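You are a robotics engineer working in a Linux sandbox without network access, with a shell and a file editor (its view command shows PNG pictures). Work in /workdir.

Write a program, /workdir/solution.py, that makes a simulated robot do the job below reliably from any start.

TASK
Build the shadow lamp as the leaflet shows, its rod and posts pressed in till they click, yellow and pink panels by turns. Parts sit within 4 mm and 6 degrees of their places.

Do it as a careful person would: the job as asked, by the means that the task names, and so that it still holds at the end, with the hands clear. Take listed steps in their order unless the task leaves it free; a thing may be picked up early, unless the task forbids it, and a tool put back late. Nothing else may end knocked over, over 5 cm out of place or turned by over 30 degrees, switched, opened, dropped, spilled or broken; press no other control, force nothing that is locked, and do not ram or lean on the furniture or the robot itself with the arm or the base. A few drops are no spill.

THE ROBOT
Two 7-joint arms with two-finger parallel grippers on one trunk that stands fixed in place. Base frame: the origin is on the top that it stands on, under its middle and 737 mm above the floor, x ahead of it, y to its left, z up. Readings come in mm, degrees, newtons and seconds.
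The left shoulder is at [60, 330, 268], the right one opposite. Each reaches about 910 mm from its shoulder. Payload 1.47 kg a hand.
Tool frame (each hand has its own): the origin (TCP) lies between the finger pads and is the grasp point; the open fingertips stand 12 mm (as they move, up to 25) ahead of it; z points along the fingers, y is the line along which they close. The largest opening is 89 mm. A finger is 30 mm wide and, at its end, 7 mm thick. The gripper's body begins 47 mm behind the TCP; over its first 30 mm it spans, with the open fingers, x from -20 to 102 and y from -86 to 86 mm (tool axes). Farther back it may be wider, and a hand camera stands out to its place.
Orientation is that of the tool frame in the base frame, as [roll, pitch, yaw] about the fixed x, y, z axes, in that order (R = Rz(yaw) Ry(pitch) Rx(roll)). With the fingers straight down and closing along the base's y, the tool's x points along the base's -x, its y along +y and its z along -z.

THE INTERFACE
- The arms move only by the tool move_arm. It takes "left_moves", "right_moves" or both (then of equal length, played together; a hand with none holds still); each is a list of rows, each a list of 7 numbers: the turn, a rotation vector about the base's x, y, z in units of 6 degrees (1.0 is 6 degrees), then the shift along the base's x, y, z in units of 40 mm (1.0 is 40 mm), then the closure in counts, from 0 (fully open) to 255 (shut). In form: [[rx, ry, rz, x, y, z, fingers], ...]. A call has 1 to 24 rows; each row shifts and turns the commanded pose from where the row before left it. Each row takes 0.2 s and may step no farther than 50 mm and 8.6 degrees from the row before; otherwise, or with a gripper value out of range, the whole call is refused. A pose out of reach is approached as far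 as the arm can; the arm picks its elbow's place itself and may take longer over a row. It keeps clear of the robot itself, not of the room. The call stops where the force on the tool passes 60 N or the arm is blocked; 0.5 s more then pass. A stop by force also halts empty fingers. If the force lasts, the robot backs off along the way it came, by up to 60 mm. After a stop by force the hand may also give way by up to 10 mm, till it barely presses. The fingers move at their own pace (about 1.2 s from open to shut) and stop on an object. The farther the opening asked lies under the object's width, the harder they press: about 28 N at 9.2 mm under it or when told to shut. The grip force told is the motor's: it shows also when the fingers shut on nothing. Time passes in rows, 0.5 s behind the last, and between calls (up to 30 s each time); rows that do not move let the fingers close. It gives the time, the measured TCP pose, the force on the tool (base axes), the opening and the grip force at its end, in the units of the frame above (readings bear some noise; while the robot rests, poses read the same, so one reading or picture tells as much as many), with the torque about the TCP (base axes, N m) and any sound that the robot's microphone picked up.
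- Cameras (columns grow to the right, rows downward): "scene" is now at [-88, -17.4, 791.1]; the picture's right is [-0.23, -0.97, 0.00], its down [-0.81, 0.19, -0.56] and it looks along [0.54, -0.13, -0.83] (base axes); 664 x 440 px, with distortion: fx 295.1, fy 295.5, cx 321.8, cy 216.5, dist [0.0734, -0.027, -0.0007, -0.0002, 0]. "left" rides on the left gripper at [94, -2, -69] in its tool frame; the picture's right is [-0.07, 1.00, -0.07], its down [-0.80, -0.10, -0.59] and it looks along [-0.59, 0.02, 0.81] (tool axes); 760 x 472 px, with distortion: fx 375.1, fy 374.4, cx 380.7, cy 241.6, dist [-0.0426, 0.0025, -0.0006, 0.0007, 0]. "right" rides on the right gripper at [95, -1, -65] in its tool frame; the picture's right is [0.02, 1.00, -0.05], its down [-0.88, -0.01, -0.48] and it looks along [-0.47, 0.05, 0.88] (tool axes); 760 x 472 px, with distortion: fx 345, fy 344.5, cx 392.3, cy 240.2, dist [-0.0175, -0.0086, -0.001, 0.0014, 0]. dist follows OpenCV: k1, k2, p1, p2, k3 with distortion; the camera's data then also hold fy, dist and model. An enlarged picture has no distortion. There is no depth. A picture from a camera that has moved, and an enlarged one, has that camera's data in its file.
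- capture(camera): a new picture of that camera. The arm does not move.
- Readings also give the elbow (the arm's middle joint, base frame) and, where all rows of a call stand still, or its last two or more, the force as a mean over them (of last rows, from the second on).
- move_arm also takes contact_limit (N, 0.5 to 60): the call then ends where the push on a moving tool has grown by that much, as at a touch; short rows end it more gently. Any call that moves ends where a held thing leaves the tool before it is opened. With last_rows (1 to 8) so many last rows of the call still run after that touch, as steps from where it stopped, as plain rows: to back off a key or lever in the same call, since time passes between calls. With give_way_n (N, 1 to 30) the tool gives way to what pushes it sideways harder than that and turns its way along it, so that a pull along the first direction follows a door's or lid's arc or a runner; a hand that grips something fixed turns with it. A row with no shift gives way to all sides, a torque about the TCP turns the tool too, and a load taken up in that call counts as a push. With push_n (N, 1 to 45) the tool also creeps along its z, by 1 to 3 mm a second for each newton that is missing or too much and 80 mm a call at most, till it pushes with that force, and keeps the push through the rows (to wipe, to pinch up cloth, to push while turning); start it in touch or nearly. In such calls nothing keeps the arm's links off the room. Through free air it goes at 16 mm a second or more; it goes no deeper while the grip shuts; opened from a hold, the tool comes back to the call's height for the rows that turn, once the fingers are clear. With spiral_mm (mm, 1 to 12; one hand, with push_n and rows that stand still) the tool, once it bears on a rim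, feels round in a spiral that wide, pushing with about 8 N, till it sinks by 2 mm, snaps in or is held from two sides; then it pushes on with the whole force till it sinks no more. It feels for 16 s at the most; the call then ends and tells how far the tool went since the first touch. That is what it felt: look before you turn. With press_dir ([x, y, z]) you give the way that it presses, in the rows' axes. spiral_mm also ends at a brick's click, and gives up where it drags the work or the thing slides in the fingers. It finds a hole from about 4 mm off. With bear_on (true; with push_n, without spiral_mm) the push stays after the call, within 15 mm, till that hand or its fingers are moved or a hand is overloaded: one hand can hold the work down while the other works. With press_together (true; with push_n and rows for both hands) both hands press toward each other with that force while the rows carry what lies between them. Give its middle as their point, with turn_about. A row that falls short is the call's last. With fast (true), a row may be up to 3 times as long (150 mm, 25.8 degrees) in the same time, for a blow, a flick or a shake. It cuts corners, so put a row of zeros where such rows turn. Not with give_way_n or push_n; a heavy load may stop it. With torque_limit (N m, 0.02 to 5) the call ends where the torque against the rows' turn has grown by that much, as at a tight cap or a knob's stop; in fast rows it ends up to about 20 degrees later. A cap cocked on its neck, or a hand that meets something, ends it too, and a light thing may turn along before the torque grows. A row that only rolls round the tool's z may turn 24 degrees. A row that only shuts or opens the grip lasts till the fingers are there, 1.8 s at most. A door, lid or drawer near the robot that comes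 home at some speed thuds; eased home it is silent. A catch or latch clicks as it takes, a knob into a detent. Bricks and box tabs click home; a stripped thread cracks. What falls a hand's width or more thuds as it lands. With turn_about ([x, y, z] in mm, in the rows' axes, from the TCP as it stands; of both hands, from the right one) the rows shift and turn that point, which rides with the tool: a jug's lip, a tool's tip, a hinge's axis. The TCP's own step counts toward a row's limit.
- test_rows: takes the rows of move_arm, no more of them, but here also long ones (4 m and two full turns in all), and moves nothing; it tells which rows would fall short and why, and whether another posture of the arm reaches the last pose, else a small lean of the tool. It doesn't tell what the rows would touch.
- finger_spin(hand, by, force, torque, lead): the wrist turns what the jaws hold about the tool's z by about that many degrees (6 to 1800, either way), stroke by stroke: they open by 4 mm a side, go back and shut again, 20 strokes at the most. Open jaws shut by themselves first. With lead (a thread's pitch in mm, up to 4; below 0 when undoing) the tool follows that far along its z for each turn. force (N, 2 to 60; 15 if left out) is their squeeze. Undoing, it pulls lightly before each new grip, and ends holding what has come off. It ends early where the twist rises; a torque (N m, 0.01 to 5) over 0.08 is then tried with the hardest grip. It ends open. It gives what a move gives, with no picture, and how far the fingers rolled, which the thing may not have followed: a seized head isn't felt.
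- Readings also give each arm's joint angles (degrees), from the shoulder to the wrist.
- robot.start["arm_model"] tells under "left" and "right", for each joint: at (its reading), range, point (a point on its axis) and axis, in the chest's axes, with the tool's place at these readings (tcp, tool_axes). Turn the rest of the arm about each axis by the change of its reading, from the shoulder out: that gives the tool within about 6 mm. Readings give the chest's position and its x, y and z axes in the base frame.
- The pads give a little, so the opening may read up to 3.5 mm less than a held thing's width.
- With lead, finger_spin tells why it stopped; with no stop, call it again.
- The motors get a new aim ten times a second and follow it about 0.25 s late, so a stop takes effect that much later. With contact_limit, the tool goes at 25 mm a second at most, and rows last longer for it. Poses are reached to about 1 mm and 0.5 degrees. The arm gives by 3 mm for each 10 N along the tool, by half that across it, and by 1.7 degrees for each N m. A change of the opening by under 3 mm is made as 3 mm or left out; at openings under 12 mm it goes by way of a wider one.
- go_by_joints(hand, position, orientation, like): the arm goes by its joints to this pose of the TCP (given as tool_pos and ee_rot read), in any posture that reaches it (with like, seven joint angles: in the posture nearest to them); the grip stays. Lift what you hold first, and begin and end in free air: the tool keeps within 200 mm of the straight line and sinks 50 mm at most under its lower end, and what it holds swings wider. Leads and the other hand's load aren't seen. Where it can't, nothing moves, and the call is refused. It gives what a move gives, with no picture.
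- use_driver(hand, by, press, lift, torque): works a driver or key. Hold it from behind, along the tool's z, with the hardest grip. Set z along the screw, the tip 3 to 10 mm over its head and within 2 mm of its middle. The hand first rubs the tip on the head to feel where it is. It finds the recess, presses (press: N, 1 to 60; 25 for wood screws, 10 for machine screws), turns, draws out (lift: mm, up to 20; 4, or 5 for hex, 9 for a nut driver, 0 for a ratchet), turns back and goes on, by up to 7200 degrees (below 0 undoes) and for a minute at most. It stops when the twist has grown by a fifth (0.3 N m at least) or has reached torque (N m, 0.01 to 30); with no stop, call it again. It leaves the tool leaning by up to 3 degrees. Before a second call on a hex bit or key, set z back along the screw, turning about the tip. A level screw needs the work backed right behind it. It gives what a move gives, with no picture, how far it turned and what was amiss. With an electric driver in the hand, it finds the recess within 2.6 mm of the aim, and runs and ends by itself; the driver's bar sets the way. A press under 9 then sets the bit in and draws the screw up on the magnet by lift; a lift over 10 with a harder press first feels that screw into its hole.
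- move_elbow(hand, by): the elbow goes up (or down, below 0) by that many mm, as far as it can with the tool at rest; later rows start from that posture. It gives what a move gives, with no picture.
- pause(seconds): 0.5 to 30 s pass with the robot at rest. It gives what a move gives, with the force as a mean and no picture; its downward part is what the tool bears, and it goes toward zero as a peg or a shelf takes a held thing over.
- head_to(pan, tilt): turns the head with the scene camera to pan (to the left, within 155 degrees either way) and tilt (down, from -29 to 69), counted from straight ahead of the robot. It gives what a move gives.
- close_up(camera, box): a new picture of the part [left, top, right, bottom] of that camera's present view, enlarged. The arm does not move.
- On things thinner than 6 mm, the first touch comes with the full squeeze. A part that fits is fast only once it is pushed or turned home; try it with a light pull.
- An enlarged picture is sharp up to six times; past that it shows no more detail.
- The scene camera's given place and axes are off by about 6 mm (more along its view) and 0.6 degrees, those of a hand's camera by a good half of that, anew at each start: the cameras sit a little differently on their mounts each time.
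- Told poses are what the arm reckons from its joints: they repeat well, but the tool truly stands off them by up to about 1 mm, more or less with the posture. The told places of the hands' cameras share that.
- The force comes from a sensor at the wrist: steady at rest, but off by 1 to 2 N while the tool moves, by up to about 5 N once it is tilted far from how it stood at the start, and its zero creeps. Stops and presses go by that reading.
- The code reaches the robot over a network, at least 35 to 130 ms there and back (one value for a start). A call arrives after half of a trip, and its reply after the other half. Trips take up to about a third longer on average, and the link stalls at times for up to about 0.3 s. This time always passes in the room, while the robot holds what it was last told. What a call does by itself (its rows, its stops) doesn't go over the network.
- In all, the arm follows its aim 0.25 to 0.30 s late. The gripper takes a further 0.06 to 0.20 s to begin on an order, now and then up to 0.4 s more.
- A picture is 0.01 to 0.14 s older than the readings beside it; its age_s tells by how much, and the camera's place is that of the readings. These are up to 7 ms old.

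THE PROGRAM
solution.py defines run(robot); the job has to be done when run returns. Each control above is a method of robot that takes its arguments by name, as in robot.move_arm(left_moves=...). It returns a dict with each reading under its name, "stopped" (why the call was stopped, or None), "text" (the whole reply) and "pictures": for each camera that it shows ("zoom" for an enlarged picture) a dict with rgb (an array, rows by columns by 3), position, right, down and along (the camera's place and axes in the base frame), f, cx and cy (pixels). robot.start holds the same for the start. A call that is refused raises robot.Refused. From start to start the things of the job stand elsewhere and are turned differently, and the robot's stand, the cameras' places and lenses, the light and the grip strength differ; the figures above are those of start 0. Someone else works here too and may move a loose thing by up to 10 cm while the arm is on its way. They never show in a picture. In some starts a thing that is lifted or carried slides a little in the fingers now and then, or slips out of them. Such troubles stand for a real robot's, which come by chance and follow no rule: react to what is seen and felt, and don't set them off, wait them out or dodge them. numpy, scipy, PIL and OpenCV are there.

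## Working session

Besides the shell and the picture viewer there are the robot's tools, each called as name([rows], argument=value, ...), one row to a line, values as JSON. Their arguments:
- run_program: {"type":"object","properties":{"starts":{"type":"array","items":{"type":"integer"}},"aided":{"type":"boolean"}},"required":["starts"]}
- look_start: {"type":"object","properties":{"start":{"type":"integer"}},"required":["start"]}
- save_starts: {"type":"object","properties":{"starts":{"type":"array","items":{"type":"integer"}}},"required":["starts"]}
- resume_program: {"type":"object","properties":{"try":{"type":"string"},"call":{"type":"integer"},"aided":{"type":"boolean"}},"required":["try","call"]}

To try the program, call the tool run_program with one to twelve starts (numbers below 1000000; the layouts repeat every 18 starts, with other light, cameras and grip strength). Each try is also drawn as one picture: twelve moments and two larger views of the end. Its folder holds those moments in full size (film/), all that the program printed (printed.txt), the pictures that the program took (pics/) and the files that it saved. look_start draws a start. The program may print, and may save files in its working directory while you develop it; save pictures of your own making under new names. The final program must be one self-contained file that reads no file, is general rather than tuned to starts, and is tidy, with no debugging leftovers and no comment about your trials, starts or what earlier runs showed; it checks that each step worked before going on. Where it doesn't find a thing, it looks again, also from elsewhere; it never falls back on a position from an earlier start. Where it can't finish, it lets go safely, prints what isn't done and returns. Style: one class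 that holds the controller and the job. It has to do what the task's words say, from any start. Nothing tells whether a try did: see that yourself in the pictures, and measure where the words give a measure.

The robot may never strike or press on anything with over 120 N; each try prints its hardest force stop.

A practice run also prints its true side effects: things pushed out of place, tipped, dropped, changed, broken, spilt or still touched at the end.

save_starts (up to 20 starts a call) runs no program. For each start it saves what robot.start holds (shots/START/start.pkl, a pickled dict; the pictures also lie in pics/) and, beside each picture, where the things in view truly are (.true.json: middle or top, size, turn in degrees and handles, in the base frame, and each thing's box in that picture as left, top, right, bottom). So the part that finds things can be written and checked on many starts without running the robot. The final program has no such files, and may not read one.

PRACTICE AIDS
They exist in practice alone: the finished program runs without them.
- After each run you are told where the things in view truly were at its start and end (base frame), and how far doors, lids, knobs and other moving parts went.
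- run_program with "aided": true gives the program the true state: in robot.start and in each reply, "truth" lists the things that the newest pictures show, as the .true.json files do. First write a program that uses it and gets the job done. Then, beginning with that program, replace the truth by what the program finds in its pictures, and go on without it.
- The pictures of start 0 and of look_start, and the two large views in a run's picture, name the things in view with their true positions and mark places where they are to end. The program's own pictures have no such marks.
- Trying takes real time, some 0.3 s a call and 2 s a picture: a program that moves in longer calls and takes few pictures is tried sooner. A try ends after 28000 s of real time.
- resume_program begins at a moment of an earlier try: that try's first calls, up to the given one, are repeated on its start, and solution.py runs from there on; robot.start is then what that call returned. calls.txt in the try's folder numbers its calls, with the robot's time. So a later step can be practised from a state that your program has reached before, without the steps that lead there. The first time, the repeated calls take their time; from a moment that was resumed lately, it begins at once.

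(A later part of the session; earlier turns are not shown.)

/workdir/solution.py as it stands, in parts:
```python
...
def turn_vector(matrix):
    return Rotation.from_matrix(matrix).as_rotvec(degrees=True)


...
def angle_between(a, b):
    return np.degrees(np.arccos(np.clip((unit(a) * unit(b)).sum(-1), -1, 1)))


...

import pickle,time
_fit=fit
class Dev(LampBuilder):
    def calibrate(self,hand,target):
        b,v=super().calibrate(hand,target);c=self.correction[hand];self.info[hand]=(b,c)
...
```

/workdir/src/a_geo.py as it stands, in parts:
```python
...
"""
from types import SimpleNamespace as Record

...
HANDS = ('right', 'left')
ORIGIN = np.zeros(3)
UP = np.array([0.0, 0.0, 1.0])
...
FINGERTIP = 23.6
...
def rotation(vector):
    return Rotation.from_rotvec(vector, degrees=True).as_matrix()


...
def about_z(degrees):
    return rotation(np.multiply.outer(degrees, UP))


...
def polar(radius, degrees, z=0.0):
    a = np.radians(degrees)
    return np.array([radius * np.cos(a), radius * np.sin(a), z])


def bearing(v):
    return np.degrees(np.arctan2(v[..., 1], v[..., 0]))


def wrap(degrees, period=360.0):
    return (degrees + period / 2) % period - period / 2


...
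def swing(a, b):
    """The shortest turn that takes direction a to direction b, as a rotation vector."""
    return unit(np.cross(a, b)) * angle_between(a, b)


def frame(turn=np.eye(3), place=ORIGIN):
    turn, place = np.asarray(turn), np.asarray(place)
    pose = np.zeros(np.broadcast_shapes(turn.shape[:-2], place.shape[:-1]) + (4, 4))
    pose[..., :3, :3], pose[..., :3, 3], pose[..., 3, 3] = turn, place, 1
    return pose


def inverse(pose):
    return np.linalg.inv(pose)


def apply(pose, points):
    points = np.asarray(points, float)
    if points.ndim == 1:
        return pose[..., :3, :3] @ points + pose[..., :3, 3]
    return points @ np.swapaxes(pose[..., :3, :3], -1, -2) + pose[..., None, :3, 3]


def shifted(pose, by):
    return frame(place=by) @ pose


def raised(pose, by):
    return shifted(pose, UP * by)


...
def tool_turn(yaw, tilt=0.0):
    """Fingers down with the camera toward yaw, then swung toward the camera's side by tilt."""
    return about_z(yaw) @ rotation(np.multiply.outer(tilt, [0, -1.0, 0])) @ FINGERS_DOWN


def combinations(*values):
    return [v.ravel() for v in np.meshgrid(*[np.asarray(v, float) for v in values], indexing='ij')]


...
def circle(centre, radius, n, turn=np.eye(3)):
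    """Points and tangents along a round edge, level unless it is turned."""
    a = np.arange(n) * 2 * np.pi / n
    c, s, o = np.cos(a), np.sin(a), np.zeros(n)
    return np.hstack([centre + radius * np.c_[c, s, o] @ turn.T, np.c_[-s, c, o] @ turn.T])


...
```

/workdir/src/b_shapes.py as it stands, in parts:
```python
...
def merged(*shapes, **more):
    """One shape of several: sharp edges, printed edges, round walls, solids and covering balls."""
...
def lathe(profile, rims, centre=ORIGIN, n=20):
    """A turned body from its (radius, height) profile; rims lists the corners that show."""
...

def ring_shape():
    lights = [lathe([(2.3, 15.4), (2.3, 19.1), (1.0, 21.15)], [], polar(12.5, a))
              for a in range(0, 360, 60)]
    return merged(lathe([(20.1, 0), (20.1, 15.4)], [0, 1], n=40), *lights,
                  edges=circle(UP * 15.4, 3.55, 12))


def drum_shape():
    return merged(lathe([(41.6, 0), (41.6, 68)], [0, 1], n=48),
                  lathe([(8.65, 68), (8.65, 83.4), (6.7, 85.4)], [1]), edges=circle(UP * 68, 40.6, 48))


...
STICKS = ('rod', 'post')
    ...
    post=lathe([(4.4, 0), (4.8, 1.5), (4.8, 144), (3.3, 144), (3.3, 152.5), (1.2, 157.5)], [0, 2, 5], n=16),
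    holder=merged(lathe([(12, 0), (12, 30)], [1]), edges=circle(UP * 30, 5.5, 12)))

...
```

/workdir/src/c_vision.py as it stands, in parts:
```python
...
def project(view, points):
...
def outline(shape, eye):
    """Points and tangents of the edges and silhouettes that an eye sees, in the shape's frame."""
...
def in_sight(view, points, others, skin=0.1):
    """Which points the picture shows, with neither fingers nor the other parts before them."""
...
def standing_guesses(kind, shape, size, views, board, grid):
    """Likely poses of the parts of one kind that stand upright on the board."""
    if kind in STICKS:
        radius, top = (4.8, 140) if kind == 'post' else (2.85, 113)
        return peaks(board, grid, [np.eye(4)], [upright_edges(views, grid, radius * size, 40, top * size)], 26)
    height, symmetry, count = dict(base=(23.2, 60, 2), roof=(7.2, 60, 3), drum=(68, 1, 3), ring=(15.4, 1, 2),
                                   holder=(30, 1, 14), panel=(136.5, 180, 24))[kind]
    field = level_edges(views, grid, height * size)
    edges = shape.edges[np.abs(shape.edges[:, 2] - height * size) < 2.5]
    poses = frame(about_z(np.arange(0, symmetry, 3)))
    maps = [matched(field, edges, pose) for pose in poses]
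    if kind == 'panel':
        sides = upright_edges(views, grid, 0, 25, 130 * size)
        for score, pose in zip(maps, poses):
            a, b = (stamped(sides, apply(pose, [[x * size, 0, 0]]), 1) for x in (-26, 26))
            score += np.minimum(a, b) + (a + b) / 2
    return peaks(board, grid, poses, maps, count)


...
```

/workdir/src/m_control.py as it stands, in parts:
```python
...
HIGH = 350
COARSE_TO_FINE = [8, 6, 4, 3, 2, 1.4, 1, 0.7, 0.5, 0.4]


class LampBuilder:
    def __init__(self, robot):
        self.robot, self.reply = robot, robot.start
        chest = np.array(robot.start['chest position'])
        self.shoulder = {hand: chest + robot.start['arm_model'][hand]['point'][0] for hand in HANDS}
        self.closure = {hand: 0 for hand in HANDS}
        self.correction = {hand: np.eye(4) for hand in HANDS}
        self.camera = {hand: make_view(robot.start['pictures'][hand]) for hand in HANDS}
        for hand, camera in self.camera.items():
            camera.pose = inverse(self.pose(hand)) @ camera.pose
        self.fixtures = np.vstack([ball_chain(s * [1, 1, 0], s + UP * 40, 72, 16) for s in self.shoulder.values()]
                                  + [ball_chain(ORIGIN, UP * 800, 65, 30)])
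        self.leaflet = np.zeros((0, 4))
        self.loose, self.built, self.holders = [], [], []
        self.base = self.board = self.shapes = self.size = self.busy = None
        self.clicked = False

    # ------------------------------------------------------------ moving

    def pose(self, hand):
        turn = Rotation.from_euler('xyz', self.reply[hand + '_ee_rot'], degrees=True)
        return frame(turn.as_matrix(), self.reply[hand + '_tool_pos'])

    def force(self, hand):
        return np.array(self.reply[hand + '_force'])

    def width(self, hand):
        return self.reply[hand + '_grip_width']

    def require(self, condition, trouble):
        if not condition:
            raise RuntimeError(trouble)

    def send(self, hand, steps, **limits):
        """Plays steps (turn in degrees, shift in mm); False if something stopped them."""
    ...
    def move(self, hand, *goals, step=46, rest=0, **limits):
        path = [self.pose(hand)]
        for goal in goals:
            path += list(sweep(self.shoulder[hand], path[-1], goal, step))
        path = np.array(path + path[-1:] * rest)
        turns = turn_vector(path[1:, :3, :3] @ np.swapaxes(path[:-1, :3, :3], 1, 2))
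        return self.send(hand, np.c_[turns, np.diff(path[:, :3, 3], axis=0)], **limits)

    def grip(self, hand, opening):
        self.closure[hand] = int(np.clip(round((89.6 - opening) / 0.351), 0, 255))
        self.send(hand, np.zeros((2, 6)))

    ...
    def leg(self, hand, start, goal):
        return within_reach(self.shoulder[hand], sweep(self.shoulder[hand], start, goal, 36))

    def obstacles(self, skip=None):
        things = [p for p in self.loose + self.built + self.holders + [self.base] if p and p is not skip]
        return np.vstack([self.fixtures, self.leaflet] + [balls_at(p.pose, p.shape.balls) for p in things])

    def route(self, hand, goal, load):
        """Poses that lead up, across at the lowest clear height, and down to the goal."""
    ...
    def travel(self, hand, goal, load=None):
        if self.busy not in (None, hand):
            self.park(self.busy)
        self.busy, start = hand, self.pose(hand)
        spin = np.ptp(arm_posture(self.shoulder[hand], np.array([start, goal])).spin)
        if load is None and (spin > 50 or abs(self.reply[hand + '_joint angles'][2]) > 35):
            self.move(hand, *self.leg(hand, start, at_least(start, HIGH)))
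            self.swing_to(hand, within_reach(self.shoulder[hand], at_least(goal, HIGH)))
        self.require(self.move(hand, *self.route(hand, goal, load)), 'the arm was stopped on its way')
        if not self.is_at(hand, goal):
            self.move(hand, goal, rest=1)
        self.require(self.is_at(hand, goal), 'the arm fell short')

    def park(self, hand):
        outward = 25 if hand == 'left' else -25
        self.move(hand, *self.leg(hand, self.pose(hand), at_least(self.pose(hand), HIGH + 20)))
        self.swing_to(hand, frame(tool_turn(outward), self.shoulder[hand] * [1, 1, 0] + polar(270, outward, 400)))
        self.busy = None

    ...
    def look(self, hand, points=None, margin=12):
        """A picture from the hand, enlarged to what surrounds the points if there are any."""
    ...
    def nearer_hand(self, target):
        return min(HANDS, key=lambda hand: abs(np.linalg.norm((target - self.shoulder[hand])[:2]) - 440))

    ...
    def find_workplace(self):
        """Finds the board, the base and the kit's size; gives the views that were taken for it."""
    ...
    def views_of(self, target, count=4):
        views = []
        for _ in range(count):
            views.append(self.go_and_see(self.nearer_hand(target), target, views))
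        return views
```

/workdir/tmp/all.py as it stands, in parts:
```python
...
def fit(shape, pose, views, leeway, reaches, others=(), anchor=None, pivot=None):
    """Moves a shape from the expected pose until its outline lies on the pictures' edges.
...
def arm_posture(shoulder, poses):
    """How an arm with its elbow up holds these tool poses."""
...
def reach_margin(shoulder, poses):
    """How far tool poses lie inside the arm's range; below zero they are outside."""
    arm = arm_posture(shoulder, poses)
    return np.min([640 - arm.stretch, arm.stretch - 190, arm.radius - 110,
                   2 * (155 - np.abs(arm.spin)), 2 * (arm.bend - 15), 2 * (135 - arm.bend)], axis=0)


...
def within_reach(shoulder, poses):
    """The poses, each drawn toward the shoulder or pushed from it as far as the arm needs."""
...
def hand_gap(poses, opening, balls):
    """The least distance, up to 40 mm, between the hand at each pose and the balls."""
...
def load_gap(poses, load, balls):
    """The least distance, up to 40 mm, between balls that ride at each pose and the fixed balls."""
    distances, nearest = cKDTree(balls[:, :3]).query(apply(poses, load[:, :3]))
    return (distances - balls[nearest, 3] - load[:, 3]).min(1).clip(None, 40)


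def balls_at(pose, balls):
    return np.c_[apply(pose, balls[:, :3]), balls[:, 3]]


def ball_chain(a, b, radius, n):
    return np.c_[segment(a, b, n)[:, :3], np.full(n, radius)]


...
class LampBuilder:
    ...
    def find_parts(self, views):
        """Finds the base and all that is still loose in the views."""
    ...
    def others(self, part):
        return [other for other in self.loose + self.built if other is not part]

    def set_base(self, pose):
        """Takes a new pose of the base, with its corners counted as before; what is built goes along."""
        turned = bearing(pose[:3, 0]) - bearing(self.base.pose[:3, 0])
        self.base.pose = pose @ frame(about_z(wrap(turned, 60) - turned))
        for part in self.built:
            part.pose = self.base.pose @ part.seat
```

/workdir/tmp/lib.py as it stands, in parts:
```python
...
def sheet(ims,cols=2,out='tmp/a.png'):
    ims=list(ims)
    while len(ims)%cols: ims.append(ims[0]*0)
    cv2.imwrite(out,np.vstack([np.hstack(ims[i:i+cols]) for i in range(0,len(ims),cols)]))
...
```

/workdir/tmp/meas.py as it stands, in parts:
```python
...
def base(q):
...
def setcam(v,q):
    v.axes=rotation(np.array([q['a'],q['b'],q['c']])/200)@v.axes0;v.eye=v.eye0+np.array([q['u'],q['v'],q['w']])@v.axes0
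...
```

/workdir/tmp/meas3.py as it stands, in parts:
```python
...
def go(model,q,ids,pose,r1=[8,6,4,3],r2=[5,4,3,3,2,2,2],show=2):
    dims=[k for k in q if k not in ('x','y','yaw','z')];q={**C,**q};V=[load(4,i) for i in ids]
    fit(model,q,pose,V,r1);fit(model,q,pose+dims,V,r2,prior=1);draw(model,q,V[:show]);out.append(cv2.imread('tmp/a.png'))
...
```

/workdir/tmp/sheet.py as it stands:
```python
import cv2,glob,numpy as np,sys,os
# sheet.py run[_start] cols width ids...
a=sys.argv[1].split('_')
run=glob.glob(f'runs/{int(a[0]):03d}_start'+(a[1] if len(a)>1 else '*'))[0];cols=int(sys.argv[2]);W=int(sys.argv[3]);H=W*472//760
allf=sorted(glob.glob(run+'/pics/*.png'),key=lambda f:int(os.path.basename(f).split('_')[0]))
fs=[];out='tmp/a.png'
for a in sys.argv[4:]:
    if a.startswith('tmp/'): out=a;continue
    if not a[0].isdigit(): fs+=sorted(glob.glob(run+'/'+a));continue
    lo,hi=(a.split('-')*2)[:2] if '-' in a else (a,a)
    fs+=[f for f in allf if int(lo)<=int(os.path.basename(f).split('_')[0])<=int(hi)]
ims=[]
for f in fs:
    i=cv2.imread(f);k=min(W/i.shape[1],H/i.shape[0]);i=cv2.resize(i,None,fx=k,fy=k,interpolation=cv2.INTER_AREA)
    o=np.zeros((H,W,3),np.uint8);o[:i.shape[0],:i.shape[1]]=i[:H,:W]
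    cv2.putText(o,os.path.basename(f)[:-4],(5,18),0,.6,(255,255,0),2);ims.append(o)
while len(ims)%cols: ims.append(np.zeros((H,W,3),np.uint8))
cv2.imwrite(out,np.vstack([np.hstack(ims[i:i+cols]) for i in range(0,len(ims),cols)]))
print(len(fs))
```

View /workdir/tmp/a.png

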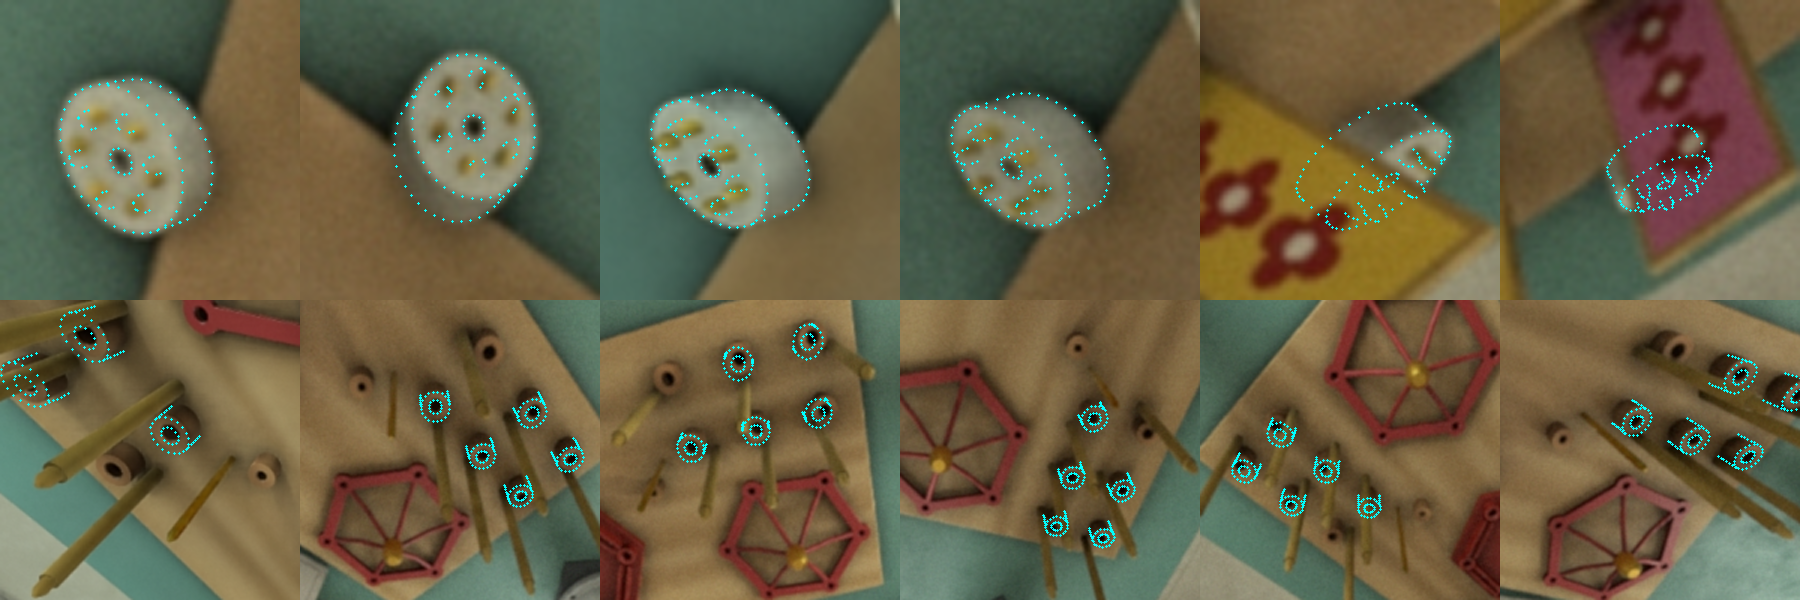

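```bash
cd /workdir && cat > tmp/meas5.py <<'EOF'
src=open('tmp/meas3.py').read();exec(src[:src.index('go(ring')])
v=load(4,30);setcam(v,C);d=np.array([(517*2-760-v.centre[0])/v.focal[0],((843-708)*2-v.centre[1])/v.focal[1],1])@v.axes;p=v.eye+d*(31-v.eye[2])/d[2]
go(holder,dict(x=p[0],y=p[1],r=12,h=28,ri=5.5),[30,28,26],['x','y'],[12,8,6,4])
EOF
python tmp/meas5.py
cat > src/p_job.py <<'EOF'
    # ------------------------------------------------------------ choosing a grip

    def grips(self, part):
        """The ways to hold a part: its pose in the tool frame, and what speaks against each."""
        rule = HANDLING[part.kind]
        for tilt, offset in zip(*combinations(rule.tilts, rule.offsets)):
            turn = tool_turn(0, tilt)
            tool = frame(turn, [offset, 0, rule.grip * self.size] - turn @ UP * rule.ahead)
            lowest = apply(tool, [[-15, 0, FINGERTIP], [15, 0, FINGERTIP]])[:, 2].min()
            yield inverse(raised(tool, max(0, rule.floor * self.size - lowest))), 0.2 * abs(tilt) + 0.3 * abs(offset)

    def rate(self, part, pose, held):
        """Tool poses that hold a part at this pose, all round it, and their cost for each hand."""
        rule = HANDLING[part.kind]
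        tools = pose @ frame(about_z(np.arange(0, 360, rule.symmetry))) @ inverse(held)
        balls = self.obstacles(skip=part)
        balls = balls[(np.linalg.norm(balls[:, :2] - pose[:2, 3], axis=1) < 330)
                      & (balls[:, 2] > tools[:, 2, 3].min() - 60)]
        gap = hand_gap(tools, rule.opening, balls)
        gap = np.minimum(gap, apply(tools, [116, 0, -57])[:, 2] - self.board[2, 3] - 35)
        cost = 0.25 * (14 - gap).clip(0) ** 2 + 0.1 * (25 - gap).clip(0) + 300 * (2 - gap).clip(0)
        if len(balls):
            for height in (0, 0.5 * rule.grip):
                sight = ball_chain([92, 0, -66], apply(held, UP * height), 0, 20)[:16]
                cost += 0.2 * (12 - load_gap(tools, sight, balls)).clip(0, 15)
        costs = {}
        for hand, shoulder in self.shoulder.items():
            margin = np.minimum.reduce([reach_margin(shoulder, raised(tools, z)) + z / 8 for z in (0, 160)])
            costs[hand] = (cost + 0.1 * (40 - margin).clip(0) + 20 * (-margin).clip(0)
                           + 0.02 * np.abs(arm_posture(shoulder, tools).spin))
        return tools, costs

    def plan(self, parts, seats):
        """Chooses part, seat, hand and grip so that the hand has most room and reach at both ends."""
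        choice = Record(cost=np.inf)
        for held, bias in sorted(self.grips(parts[0]), key=lambda grip: grip[1]):
            if bias > choice.cost:
                break
            ends = [(seat, *self.rate(parts[0], raised(self.base.pose @ seat, HANDLING[parts[0].kind].drop), held))
                    for seat in seats]
            for part in parts:
                picks, first = self.rate(part, part.pose, held)
                for (seat, places, second), hand in itertools.product(ends, HANDS):
                    spins = [arm_posture(self.shoulder[hand], tools).spin for tools in (picks, places)]
                    tried = sum(25.0 * (np.linalg.norm(picks[:, :3, :3] - tool[:3, :3], axis=(1, 2)) < 0.6)
                                for other, tool in part.failures if other == hand)
                    cost = (np.add.outer(first[hand] + tried, second[hand]) + bias + 2 * (hand != self.busy)
                            + 0.02 * np.abs(np.subtract.outer(*spins)))
                    i, j = np.unravel_index(cost.argmin(), cost.shape)
                    if cost[i, j] < choice.cost:
                        choice = Record(cost=cost[i, j], part=part, seat=seat, hand=hand,
                                        pick=inverse(part.pose) @ picks[i], place=inverse(self.base.pose) @ places[j])
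        self.require(choice.cost < 400, 'no hand can get at it')
        return choice

    # ------------------------------------------------------------ picking up

    def settle(self, hand, goal, point=ORIGIN, tolerance=0.35):
        """Moves to a pose, then nudges until the point that rides with the tool is where it should be."""
        self.require(self.move(hand, goal, step=12, rest=1), 'the hand met something')
        for _ in range(4):
            error = apply(goal, point) - apply(self.pose(hand), point)
            if np.linalg.norm(error * [1, 1, 0.3]) < tolerance:
                break
            self.send(hand, [[0, 0, 0, *error], np.zeros(6)])

    def sight_part(self, hand, part, grasp):
        """Measures a loose part from close above; False if it is no longer there."""
        view = self.look(hand, apply(part.pose, part.shape.edges[:, :3]))
        lean = HANDLING[part.kind].lean
        found = fit(part.shape, part.pose, [view], [lean, lean, 1, 2.5, 2.5, 0.5], COARSE_TO_FINE[3:] + [0.3],
                    self.others(part) + self.holders)
        if found.support > 0.4:
            part.pose = found.pose
        return found.support > 0.4

    def pick(self, plan):
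        hand, part, rule = plan.hand, plan.part, HANDLING[plan.part.kind]
        grasp = part.pose @ plan.pick
        above = raised(grasp, rule.look)
        if part.kind == 'panel':
            beside = above @ frame(place=[[0, -35, 0], [0, 35, 0]])
            above = beside[np.minimum(reach_margin(self.shoulder[hand], beside) + 20,
                                      hand_gap(beside, rule.opening, self.obstacles())).argmax()]
        self.grip(hand, rule.opening)
        self.travel(hand, within_reach(self.shoulder[hand], above))
        self.require(self.sight_part(hand, part, grasp), 'it is not where it was')
        grasp = part.pose @ plan.pick
        self.move(hand, raised(grasp, rule.look - 8))
        self.settle(hand, raised(grasp, rule.clear), UP * 15, 0.7)
        self.require(self.move(hand, raised(grasp, 2), step=5, contact_limit=4), 'the fingers met something')
        self.settle(hand, grasp, UP * 15, 0.5)
        held = inverse(self.pose(hand)) @ part.pose
        self.grip(hand, 0)
        self.require(abs(self.width(hand) + 1.5 - rule.width * self.size) < 3, 'the fingers missed it')
        plan.held, plan.width = gripped(part.kind, held, rule.grip * self.size), self.width(hand)
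        self.loose = [other for other in self.loose if other is not part]

    # ------------------------------------------------------------ putting in

    def tool_for(self, plan, offset):
        """The tool's pose that brings the held part to its seat plus the offset."""
        seat = self.base.pose @ plan.seat
        turned = bearing((inverse(plan.seat) @ plan.place @ plan.held)[:3, 0])
        if plan.part.kind in ('panel', 'roof'):
            turned -= wrap(turned, HANDLING[plan.part.kind].symmetry)
        return seat @ frame(about_z(turned), offset) @ inverse(plan.held)

    def sight_seat(self, plan):
        """Measures the base and the part in the fingers in the same pictures."""
        hand, part, tool = plan.hand, plan.part, self.pose(plan.hand)
        part.pose = tool @ plan.held
        views = [self.look(hand), self.look(hand, self.base.pose @ plan.seat @ [0, 0, 12, 1] @ np.eye(4, 3), 45)
                 if part.kind in STICKS + ('panel',) else self.look(hand, self.base.pose[:3, 3], 100)]
        found = fit(self.base.shape, self.base.pose, views, [0.003, 0.003, 1, 2, 2, 0.3],
                    COARSE_TO_FINE[3:] + [0.3], self.others(None) + [part])
        self.require(found.support > 0.5, 'the base is not where it was')
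        self.set_base(found.pose)
        found = fit(part.shape, part.pose, views, [0.3, 0.7, 0.3, 0.3, 0.4, 0.3], [1.4, 1, 0.7, 0.5, 0.3, 0.2],
                    self.built, anchor=tool @ frame(place=UP * 12))
        self.require(found.support > 0.35, 'it has slipped in the fingers')
        plan.held = inverse(tool) @ found.pose

    def insert(self, plan):
        """Lowers the held part into its seat, trying round about where it meets the rim."""
        hand, rule = plan.hand, HANDLING[plan.part.kind]
        entry = rule.entry * self.size
        tip = apply(plan.held, ORIGIN)
        for aside in [ORIGIN] + [polar(r, a) for r in (1.4, 2.8) for a in (0, 180, 90, 270)]:
            self.settle(hand, self.tool_for(plan, aside + UP * (entry + 2.5)), tip)
            self.move(hand, self.tool_for(plan, aside + UP * (rule.drop or -1.5)), step=3, contact_limit=4)
            height = (inverse(self.base.pose @ plan.seat) @ self.pose(hand) @ plan.held)[2, 3]
            if height < rule.home:
                return
            self.move(hand, raised(self.pose(hand), entry + 4 - height), step=10)
        self.require(False, 'it does not go in')

    def press(self, hand, limit, depth):
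        """Pushes straight down in small steps until the part clicks or the force is reached."""
        start, idle, gone = self.pose(hand), self.force(hand), np.zeros(3)
        for _ in range(30):
            load, moved = self.force(hand) - idle, (self.pose(hand) - start)[:3, 3]
            if self.clicked or load[2] > limit or moved[2] < -depth:
                break
            step = np.append(0.15 * load[:2] - moved[:2], -2.0)
            gone += step
            if not self.send(hand, [[0, 0, 0, *step]]):
                return
        if gone.any():
            self.send(hand, [[0, 0, 0, *-gone / 4]] * 4)

    def press_on_tip(self, plan):
        """Presses a rod or post that stands in its socket home with the shut fingertips."""
        hand, part = plan.hand, plan.part
        tip = apply(part.pose, UP * part.shape.edges[:, 2].max())
        turn = tool_turn(bearing(self.pose(hand)[:3, 0]))
        goal = frame(turn, tip + UP * (FINGERTIP + 3))
        self.grip(hand, 0)
        self.move(hand, raised(goal, 8))
        self.settle(hand, goal, UP * FINGERTIP, 0.5)
        self.press(hand, 48, 16)
        self.move(hand, raised(goal, 20))

    def place(self, plan):
        hand, part, rule = plan.hand, plan.part, HANDLING[plan.part.kind]
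        hover = np.array([0, -10.5 if part.kind == 'panel' else 0, rule.entry * self.size + 10])
        self.move(hand, raised(self.pose(hand), 12), step=6)
        self.travel(hand, self.tool_for(plan, hover), balls_at(plan.held, part.shape.balls))
        self.sight_seat(plan)
        self.clicked = False
        self.insert(plan)
        if part.kind in STICKS:
            self.press(hand, 6, 3)
        part.pose = self.pose(hand) @ plan.held
        self.grip(hand, rule.opening)
        plan.held = None
        self.move(hand, *self.leg(hand, self.pose(hand), raised(self.pose(hand), rule.leave)))
        self.require(self.is_seated(plan), 'it does not sit in its place')
        if part.kind in STICKS and not self.clicked:
            self.press_on_tip(plan)
            self.require(self.clicked, 'it did not click')
        part.seat = plan.seat
        self.built.append(part)
        self.set_base(self.base.pose)

    def is_seated(self, plan):
        part, seat = plan.part, self.base.pose @ plan.seat
        view = self.look(plan.hand, apply(seat, part.shape.edges[:, :3]))
        found = fit(part.shape, seat, [view], [2, 2, 1, 0.5, 0.5, 2], COARSE_TO_FINE[3:], self.built + [self.base])
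        part.pose = found.pose
        return found.support > 0.3

    # ------------------------------------------------------------ the job

    def survey(self, views=()):
        zones = [apply(self.board, [x, 0, 70]) for x in ((-230, 230) if views else (-230, 0, 230))]
        zones.sort(key=lambda zone: self.nearer_hand(zone) != self.busy)
        self.find_parts(list(views) + [view for zone in zones for view in self.views_of(zone)])

    def steps(self):
        """The leaflet's steps: the name of the part and its seats, in the base's frame."""
        def seats(height, radius=0.0, angles=(90,)):
            return [frame(about_z(a + 90 * bool(radius) - 90 * (not radius)), self.size * polar(radius, a, height)) for a in angles]
        return [('rod', seats(11.8)), ('ring', seats(23.3)), ('drum', seats(61)),
                ('post', seats(11.8, 75, range(0, 360, 60))),
                ('yellow panel', seats(11.8, 64.95, range(30, 360, 120))),
                ('pink panel', seats(11.8, 64.95, range(90, 360, 120))), ('roof', seats(155.8))]

    def assemble(self):
        for name, seats in self.steps():
            while seats := [seat for seat in seats if not any(np.allclose(seat, p.seat) for p in self.built)]:
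                plan = self.plan([part for part in self.loose if part.name == name], seats)
                self.pick(plan)
                self.place(plan)

    def run(self):
        for hand in HANDS:
            self.park(hand)
        self.survey(self.find_workplace())
        self.assemble()
        self.park(self.busy)


def run(robot):
    LampBuilder(robot).run()
EOF
python - <<'EOF'
s=open('src/m_control.py').read()
s=s.replace('''COARSE_TO_FINE = [8, 6, 4, 3, 2, 1.4, 1, 0.7, 0.5, 0.4]
''','''COARSE_TO_FINE = [8, 6, 4, 3, 2, 1.4, 1, 0.7, 0.5, 0.4]

# How each kind is handled. It is gripped at the height `grip`, `ahead` of the TCP, where it is `width`
# thick, with the fingertips above `floor`. The hand measures it from `look` above that grip, clears its
# top at `clear` and draws off by `leave`. It meets its seat's rim at `entry` above the seat, is in under
# `home`, and is let go at `drop`.
HANDLING = dict(
    rod=Record(grip=107, ahead=13, floor=90, width=5.7, opening=15, look=45, clear=28, leave=45, lean=1.0,
               entry=11.4, home=5, drop=0, symmetry=15, tilts=range(-30, 31, 10), offsets=(0, -6, 6)),
    ring=Record(grip=9, ahead=18, floor=2.5, width=39.5, opening=52, look=70, clear=24, leave=95, lean=1.5,
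                entry=108.6, home=60, drop=36, symmetry=15, tilts=range(-40, 41, 10), offsets=(0,)),
    drum=Record(grip=77, ahead=17, floor=70.5, width=17.3, opening=30, look=70, clear=20, leave=60, lean=0.1,
                entry=71, home=9.5, drop=0, symmetry=15, tilts=range(-20, 21, 10), offsets=(0,)),
    post=Record(grip=131, ahead=10, floor=110, width=9.6, opening=19, look=62, clear=45, leave=62, lean=0.3,
                entry=11.4, home=5, drop=0, symmetry=15, tilts=range(-30, 31, 10), offsets=(0, -6, 6)),
    panel=Record(grip=127, ahead=13, floor=108, width=4, opening=15, look=48, clear=30, leave=62, lean=0.1,
                 entry=13.3, home=4, drop=0, symmetry=180, tilts=range(-35, 36, 5), offsets=(0, -8, 8)),
    roof=Record(grip=41, ahead=15, floor=31, width=21.2, opening=34, look=90, clear=28, leave=80, lean=0.1,
                entry=13.5, home=3, drop=0, symmetry=60, tilts=range(-20, 21, 10), offsets=(0,)))


def gripped(kind, pose, height):
    """A part's pose in the tool frame once the closing pads have centred and squared it."""
    pivot = apply(pose, UP * height)
    if kind == 'panel':
        turn = rotation(swing(pose[:3, 1], pose[:3, 1] * [0, 1, 0]))
    else:
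        turn = rotation(swing(pose[:3, 2], pose[:3, 2] * [1, 0, 1]))
    return frame(turn, pivot * [1, 0, 1]) @ shifted(pose, -pivot)
''')
s=s.replace("self.route(hand, goal, load)), 'the arm","self.route(hand, goal, load), rest=1), 'the arm")
open('src/m_control.py','w').write(s)
s=open('src/a_geo.py').read()
s=s.replace("from types import","import itertools\nfrom types import")
open('src/a_geo.py','w').write(s)
s=open('src/b_shapes.py').read()
i=s.index("def ring_shape");j=s.index("def drum_shape")
s=s[:i]+'''def ring_shape():
    return merged(lathe([(20.1, 0), (20.1, 15.4)], [0, 1], n=40), edges=circle(UP * 15.4, 3.55, 20),
                  balls=[[*polar(12.5, a, 18), 3] for a in range(0, 360, 30)])


'''+s[j:]
open('src/b_shapes.py','w').write(s)
EOF
python --version
```

```text
res 0.91 254 {'x': 326.51, 'y': -168.01}
res 0.47 220 {'x': 326.84, 'y': -168.52, 'r': 11.86, 'h': 29.33, 'ri': 4.83}
Python 3.13.15
```

```bash
cd /workdir && python - <<'EOF'
s=open('src/b_shapes.py').read()
s=s.replace("lathe([(12, 0), (12, 30)], [1]), edges=circle(UP * 30, 5.5, 12))","lathe([(11.9, 0), (11.9, 29.3)], [1]), edges=circle(UP * 29.3, 4.85, 16))")
open('src/b_shapes.py','w').write(s)
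s=open('src/c_vision.py').read()
s=s.replace("holder=(30, 1, 14)","holder=(29.3, 1, 18)")
open('src/c_vision.py','w').write(s)
s=open('src/p_job.py').read()
s=s.replace("angles=(90,)):","angles=(-90,)):").replace("about_z(a + 90 * bool(radius) - 90 * (not radius))","about_z(a + 90)")
open('src/p_job.py','w').write(s)
s=open('src/m_control.py').read()
s=s.replace("entry=71, home=9.5","entry=14, home=9.5")
open('src/m_control.py','w').write(s)
EOF
cat > tmp/dev.py <<'EOF'


# ======================= development hooks (not part of the final program)
import pickle,time,sys,traceback,base64,zlib
np.set_printoptions(suppress=True,precision=1,linewidth=200)
_T0=time.time();_G=Record(n=0,b=None,out=open('log.txt','w'),truth=None,pic=0)
def log(*a): print(f'[{_G.n}]',*a,file=_G.out,flush=True)
class _Proxy:
    def __init__(s,r): s.r=r;s.start=r.start;s.Refused=r.Refused
    def __getattr__(s,k):
        def call(**kw):
            _G.n+=1
            try: o=getattr(s.r,k)(**kw)
            except s.Refused as e: log('REFUSED',k,e);raise
            if o.get('stopped') or o.get('heard'): log('  ev',str(o.get('stopped'))[:110],'|',o.get('heard'))
            if k in('capture','close_up'): _G.truth=o.get('truth');_G.pic=_G.n
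            return o
        return call
def _six(T): return np.r_[turn_vector(T[:3,:3]),T[:3,3]]
def _true(shape,pose):
    T=_G.truth
    if not T: return ''
    T=T['things'] if isinstance(T,dict) else T
    kind=[k for k,s in _G.b.shapes.items() if s is shape]
    T=[t for t in T if kind and kind[0] in t['name']]
    if not T: return ''
    c=apply(pose,UP*(shape.edges[:,2].max()+5.7*(kind[0]=='ring'))/2);t=min(T,key=lambda t:np.linalg.norm(c-t['centre']))
    return f"est-true {c-t['centre']} tilt {angle_between(pose[:3,2],UP):.1f}/{t['tilt']}"
_fit=fit
def fit(shape,pose,views,leeway,reaches,others=(),**kw):
    r=_fit(shape,pose,views,leeway,reaches,others,**kw);f=sys._getframe(1)
    while f.f_code.co_name in('<genexpr>','best'): f=f.f_back
    who=f.f_code.co_name
    if who not in('calibrate','candidates'):
        A=kw.get('anchor');kind=[k for k,s in _G.b.shapes.items() if s is shape]
        d=_six(inverse(A)@r.pose@inverse(pose)@A) if A is not None else np.r_[turn_vector(r.pose[:3,:3]@pose[:3,:3].T),(r.pose-pose)[:3,3]]
        log('  fit',who,*kind,f'sup {r.support:.2f} n {r.count} strain {r.strain:.1f} d',d,_true(shape,r.pose))
        for v in views:
            P=apply(r.pose,outline(shape,apply(inverse(r.pose),v.pose[:3,3]))[:,:3]);P=P[in_sight(v,P,others)]
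            _G.marks.setdefault(getattr(v,'n',0),[]).append(np.float32(project(v,P)))
        _G.fits.append(dict(n=_G.n,who=who,kind=kind,size=_G.b.size,pose=pose,views=[getattr(v,'n',0) for v in views],leeway=leeway,reaches=reaches,others=[(o.kind,o.pose) for o in others],kw=kw,out=r.pose))
    return r
_G.marks={};_G.fits=[];_G.views={}
class Dev(LampBuilder):
    def look(s,hand,*a,**k):
        v=super().look(hand,*a,**k);v.n=_G.n;_G.views[v.n]=Record(**{**vars(v),'image':None,'blurred':{},'tool':s.pose(hand)});return v
    def calibrate(s,hand,target):
        b,v=super().calibrate(hand,target);c=s.correction[hand];s.info[hand]=(b,c);log('cal',hand,b.pose[:3,3],round(b.size,4),round(b.support,2),_six(c).round(2).tolist());return b,v
    def find_parts(s,views):
        V=[Record(**{**vars(v),'blurred':{}}) for v in views]
        pickle.dump(dict(V=V,info=s.info,base=s.base.pose,board=s.board,size=s.size,built=[(p.kind,p.seat) for p in s.built]),open('log.pkl' if not len(s.leaflet) else f'survey{_G.n}.pkl','wb'))
        super().find_parts(views);log('found',' '.join(f'{p.name[:3]}{p.support*100:.0f}@{p.pose[0,3]:.0f},{p.pose[1,3]:.0f}'+('L' if p.pose[2,2]<.9 else '') for p in s.loose),'holders',len(s.holders))
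    def plan(s,parts,seats):
        st={k:v for k,v in vars(s).items() if k not in('robot','reply')};st['camera']={h:Record(**{**vars(c),'blurred':{},'image':c.image*0}) for h,c in s.camera.items()}
        open(f'state{_G.n}.pkl','wb').write(zlib.compress(pickle.dumps(st)))
        t=time.time();p=super().plan(parts,seats);a=p.part.pose@p.pick;b=s.base.pose@p.place;sh=s.shoulder[p.hand];op=HANDLING[p.part.kind].opening
        log('PLAN',p.part.name,p.part.pose[:3,3],p.hand,f'cost {p.cost:.0f} tilt {90-angle_between(a[:3,0],UP):.0f} spin {arm_posture(sh,a).spin:.0f}>{arm_posture(sh,b).spin:.0f} gap {hand_gap(a[None],op,s.obstacles(p.part))[0]:.1f},{hand_gap(b[None],op,s.obstacles(p.part))[0]:.1f} reach {reach_margin(sh,a):.0f},{reach_margin(sh,b):.0f} {time.time()-t:.0f}s t={s.reply["time_s"]:.0f} real={time.time()-_T0:.0f}');return p
    def require(s,c,t):
        if not c: log('FAIL',t)
        super().require(c,t)
    def travel(s,hand,goal,*a,**k):
        try: return super().travel(hand,goal,*a,**k)
        finally:
            if s.loose or s.built: log('  at',goal[:3,3],'err',_six(inverse(goal)@s.pose(hand)),'J',np.round(s.reply[hand+'_joint angles']).astype(int),'w',s.width(hand))
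    def send(s,hand,steps,**k):
        ok=super().send(hand,steps,**k);f=sys._getframe(1)
        if f.f_code.co_name=='move': f=f.f_back
        who=f.f_code.co_name;p=getattr(_G,'plan',None)
        if who in('insert','press') or (not ok):
            rel=(inverse(s.base.pose@p.seat)@s.pose(hand)@p.held)[:3,3] if p and p.held is not None else s.pose(hand)[:3,3]
            log('   ',who,rel,'F',s.force(hand),'w',s.width(hand))
        return ok
    def place(s,p):
        _G.plan=p
        try: return super().place(p)
        finally: _G.plan=None
def run(robot):
    r=_Proxy(robot)
    try:
        if '_STATE' in globals():
            b=_G.b=Dev.__new__(Dev);vars(b).update(pickle.loads(zlib.decompress(base64.b85decode(_STATE))));b.robot=r;b.reply=r.start;_G.n=_CALL;b.assemble()
        else:
            b=_G.b=Dev(r);b.info={};b.run()
    except Exception:
        log(traceback.format_exc());print(traceback.format_exc()[-300:])
    pickle.dump(dict(marks=_G.marks,fits=_G.fits,views=_G.views),open('marks.pkl','wb'))
    print('built',len(b.built),'fails',open('log.txt').read().count('FAIL'),'real',round(time.time()-_T0))
EOF
cat > tmp/mk.sh <<'EOF'
#!/bin/bash
# mk.sh            -> dev build ; mk.sh final ; mk.sh RUNDIR CALL -> resume build
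cd /workdir
cat src/[a-y]_*.py > solution.py
if [ "$1" != final ]; then cat tmp/dev.py >> solution.py; fi
if [ -n "$2" ]; then python -c "
import base64;print('_CALL=$2;_STATE=',base64.b85encode(open('runs/$1/state$2.pkl','rb').read()))" >> solution.py; fi
python -m py_compile solution.py && echo built
EOF
chmod +x tmp/mk.sh; tmp/mk.sh
python - <<'EOF'
s=open('/workdir/tmp/sheet.py').read()
s=s.replace("ims=[]\n","ims=[]\nimport pickle\nM=pickle.load(open(run+'/marks.pkl','rb'))['marks'] if os.path.exists(run+'/marks.pkl') and not os.environ.get('RAW') else {}\n")
s=s.replace("    o=np.zeros((H,W,3)","""    for j,m in enumerate(M.get(int(os.path.basename(f).split('_')[0]),[]) if '/pics/' in f else []):
        for x in m: cv2.circle(i,tuple(int(((c+.5)*k-.5)*16) for c in x),10,[(255,255,0),(0,255,0),(255,0,255)][j%3],-1,cv2.LINE_AA,4)
    o=np.zeros((H,W,3)""")
open('/workdir/tmp/sheet.py','w').write(s)
EOF
```

```text
built
```

run_program(starts=[0,1], aided=true)

```text
start 0: the program ran to its end; ended at 421 s after 310 calls; force stops 0; side effects: none; picture: runs/012_start0/film.png
truly, at the start (base frame, mm): white light ring middle [448.0, -225.0, 14.0], turned 96.0 degrees; shadow drum middle [547.0, -206.0, 46.0], turned 70.0 degrees; yellow lamp panel middle [672.0, -26.0, 71.0], turned -172.0 degrees; pink lamp panel middle [673.0, 36.0, 71.0], turned 180.0 degrees; yellow lamp panel middle [786.0, -111.0, 71.0], turned -165.0 degrees; pink lamp panel middle [763.0, 39.0, 71.0], turned -175.0 degrees; yellow lamp panel middle [688.0, -115.0, 71.0], turned 1.0 degrees; pink lamp panel middle [776.0, -32.0, 71.0], turned 7.0 degrees; lamp roof middle [238.0, -66.0, 31.0], turned 112.0 degrees; brass pivot rod middle [373.0, -126.0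, 63.0], turned 97.0 degrees; bamboo post middle [193.0, -246.0, 81.0], turned 77.0 degrees; bamboo post middle [270.0, -229.0, 81.0], turned 36.0 degrees; bamboo post middle [317.0, -240.0, 81.0], turned 126.0 degrees; bamboo post middle [183.0, -186.0, 81.0], turned 152.0 degrees; bamboo post middle [284.0, -177.0, 81.0], turned 93.0 degrees; bamboo post middle [314.0, -179.0, 81.0], turned -37.0 degrees
truly, at the end (base frame, mm): white light ring middle [492.0, -56.0, 37.0], turned 105.0 degrees; shadow drum middle [493.0, -55.0, 106.0], turned 87.0 degrees; pink lamp panel middle [673.0, 36.0, 71.0], turned 180.0 degrees; yellow lamp panel middle [786.0, -111.0, 71.0], turned -165.0 degrees; pink lamp panel middle [763.0, 39.0, 71.0], turned -175.0 degrees; pink lamp panel middle [776.0, -32.0, 71.0], turned 7.0 degrees; lamp roof middle [238.0, -66.0, 31.0], turned 112.0 degrees; brass pivot rod middle [493.0, -55.0, 74.0], turned 108.0 degrees; bamboo post middle [193.0, -246.0, 81.0], turned 77.0 degrees; bamboo post middle [522.0, 12.0, 93.0], turned 66.0 degrees; bamboo post middle [449.0, 4.0, 93.0], turned 140.0 degrees; bamboo post middle [183.0, -186.0, 81.0], turned 152.0 degrees; bamboo post middle [537.0, -115.0, 93.0], turned 78.0 degrees; bamboo post middle [566.0, -47.0, 93.0], turned -38.0 degrees; lamp work board middle [496.0, -83.0, 10.0], turned 7.0 degrees; shadow lamp base middle [493.0, -55.0, 16.0], turned 7.0 degrees
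hand, goal), 'the arm fell short')
    ~~~~~~~~~~~~^^^^^^^^^^^^^^^^^^^^^^^^^^^^^^^^^^^^^^^^^^^^^^
  File "solution.py", line 1270, in require
    super().require(c,t)
    ~~~~~~~~~~~~~~~^^^^^
  File "solution.py", line 766, in require
    raise RuntimeError(trouble)
RuntimeError: the arm fell short

built 7 fails 1 real 532

start 1: the program ran to its end; ended at 701 s after 535 calls; force stops 0; side effects: sl panel1 is still touched; picture: runs/012_start1/film.png
truly, at the start (base frame, mm): white light ring middle [470.0, -126.0, 17.0], turned -130.0 degrees; shadow drum middle [572.0, -11.0, 49.0], turned 70.0 degrees; yellow lamp panel middle [524.0, 185.0, 74.0], turned -126.0 degrees; pink lamp panel middle [453.0, 238.0, 74.0], turned -129.0 degrees; yellow lamp panel middle [514.0, 317.0, 74.0], turned -120.0 degrees; pink lamp panel middle [673.0, 207.0, 74.0], turned -126.0 degrees; yellow lamp panel middle [601.0, 226.0, 74.0], turned -133.0 degrees; pink lamp panel middle [621.0, 95.0, 74.0], turned -133.0 degrees; lamp roof middle [193.0, -205.0, 34.0], turned 138.0 degrees; brass pivot rod middle [357.0, -113.0, 66.0], turned -7.0 degrees; bamboo post middle [323.0, -310.0, 85.0], turned 87.0 degrees; bamboo post middle [352.0, -250.0, 85.0], turned 24.0 degrees; bamboo post middle [393.0, -212.0, 85.0], turned -120.0 degrees; bamboo post middle [292.0, -237.0, 85.0], turned -20.0 degrees; bamboo post middle [329.0, -216.0, 85.0], turned 176.0 degrees; bamboo post middle [347.0, -153.0, 85.0], turned 92.0 degrees
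truly, at the end (base frame, mm): shadow drum middle [410.0, 26.0, 109.0], turned 70.0 degrees; yellow lamp panel middle [359.0, 66.0, 86.0], turned -129.0 degrees; pink lamp panel middle [419.0, 96.0, 89.0], turned 171.0 degrees; yellow lamp panel middle [470.0, 50.0, 86.0], turned 112.0 degrees; pink lamp panel middle [673.0, 206.0, 74.0], turned -126.0 degrees; yellow lamp panel middle [401.0, -37.0, 86.0], turned 172.0 degrees; lamp roof middle [193.0, -205.0, 34.0], turned 138.0 degrees; brass pivot rod middle [410.0, 26.0, 78.0], turned 9.0 degrees; bamboo post middle [337.0, 37.0, 96.0], turned 147.0 degrees; bamboo post middle [483.0, 16.0, 96.0], turned 54.0 degrees; bamboo post middle [456.0, 84.0, 96.0], turned -89.0 degrees; bamboo post middle [364.0, -32.0, 96.0], turned -7.0 degrees; bamboo post middle [383.0, 95.0, 96.0], turned -169.0 degrees; bamboo post middle [437.0, -43.0, 96.0], turned 109.0 degrees; shadow lamp base middle [410.0, 26.0, 19.0], turned 52.0 degrees; lamp work board middle [434.0, 11.0, 13.0], turned 51.0 degrees
n insert
    self.require(False, 'it does not go in')
    ~~~~~~~~~~~~^^^^^^^^^^^^^^^^^^^^^^^^^^^^
  File "solution.py", line 1270, in require
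    super().require(c,t)
    ~~~~~~~~~~~~~~~^^^^^
  File "solution.py", line 766, in require
    raise RuntimeError(trouble)
RuntimeError: it does not go in

built 12 fails 1 real 1081
```

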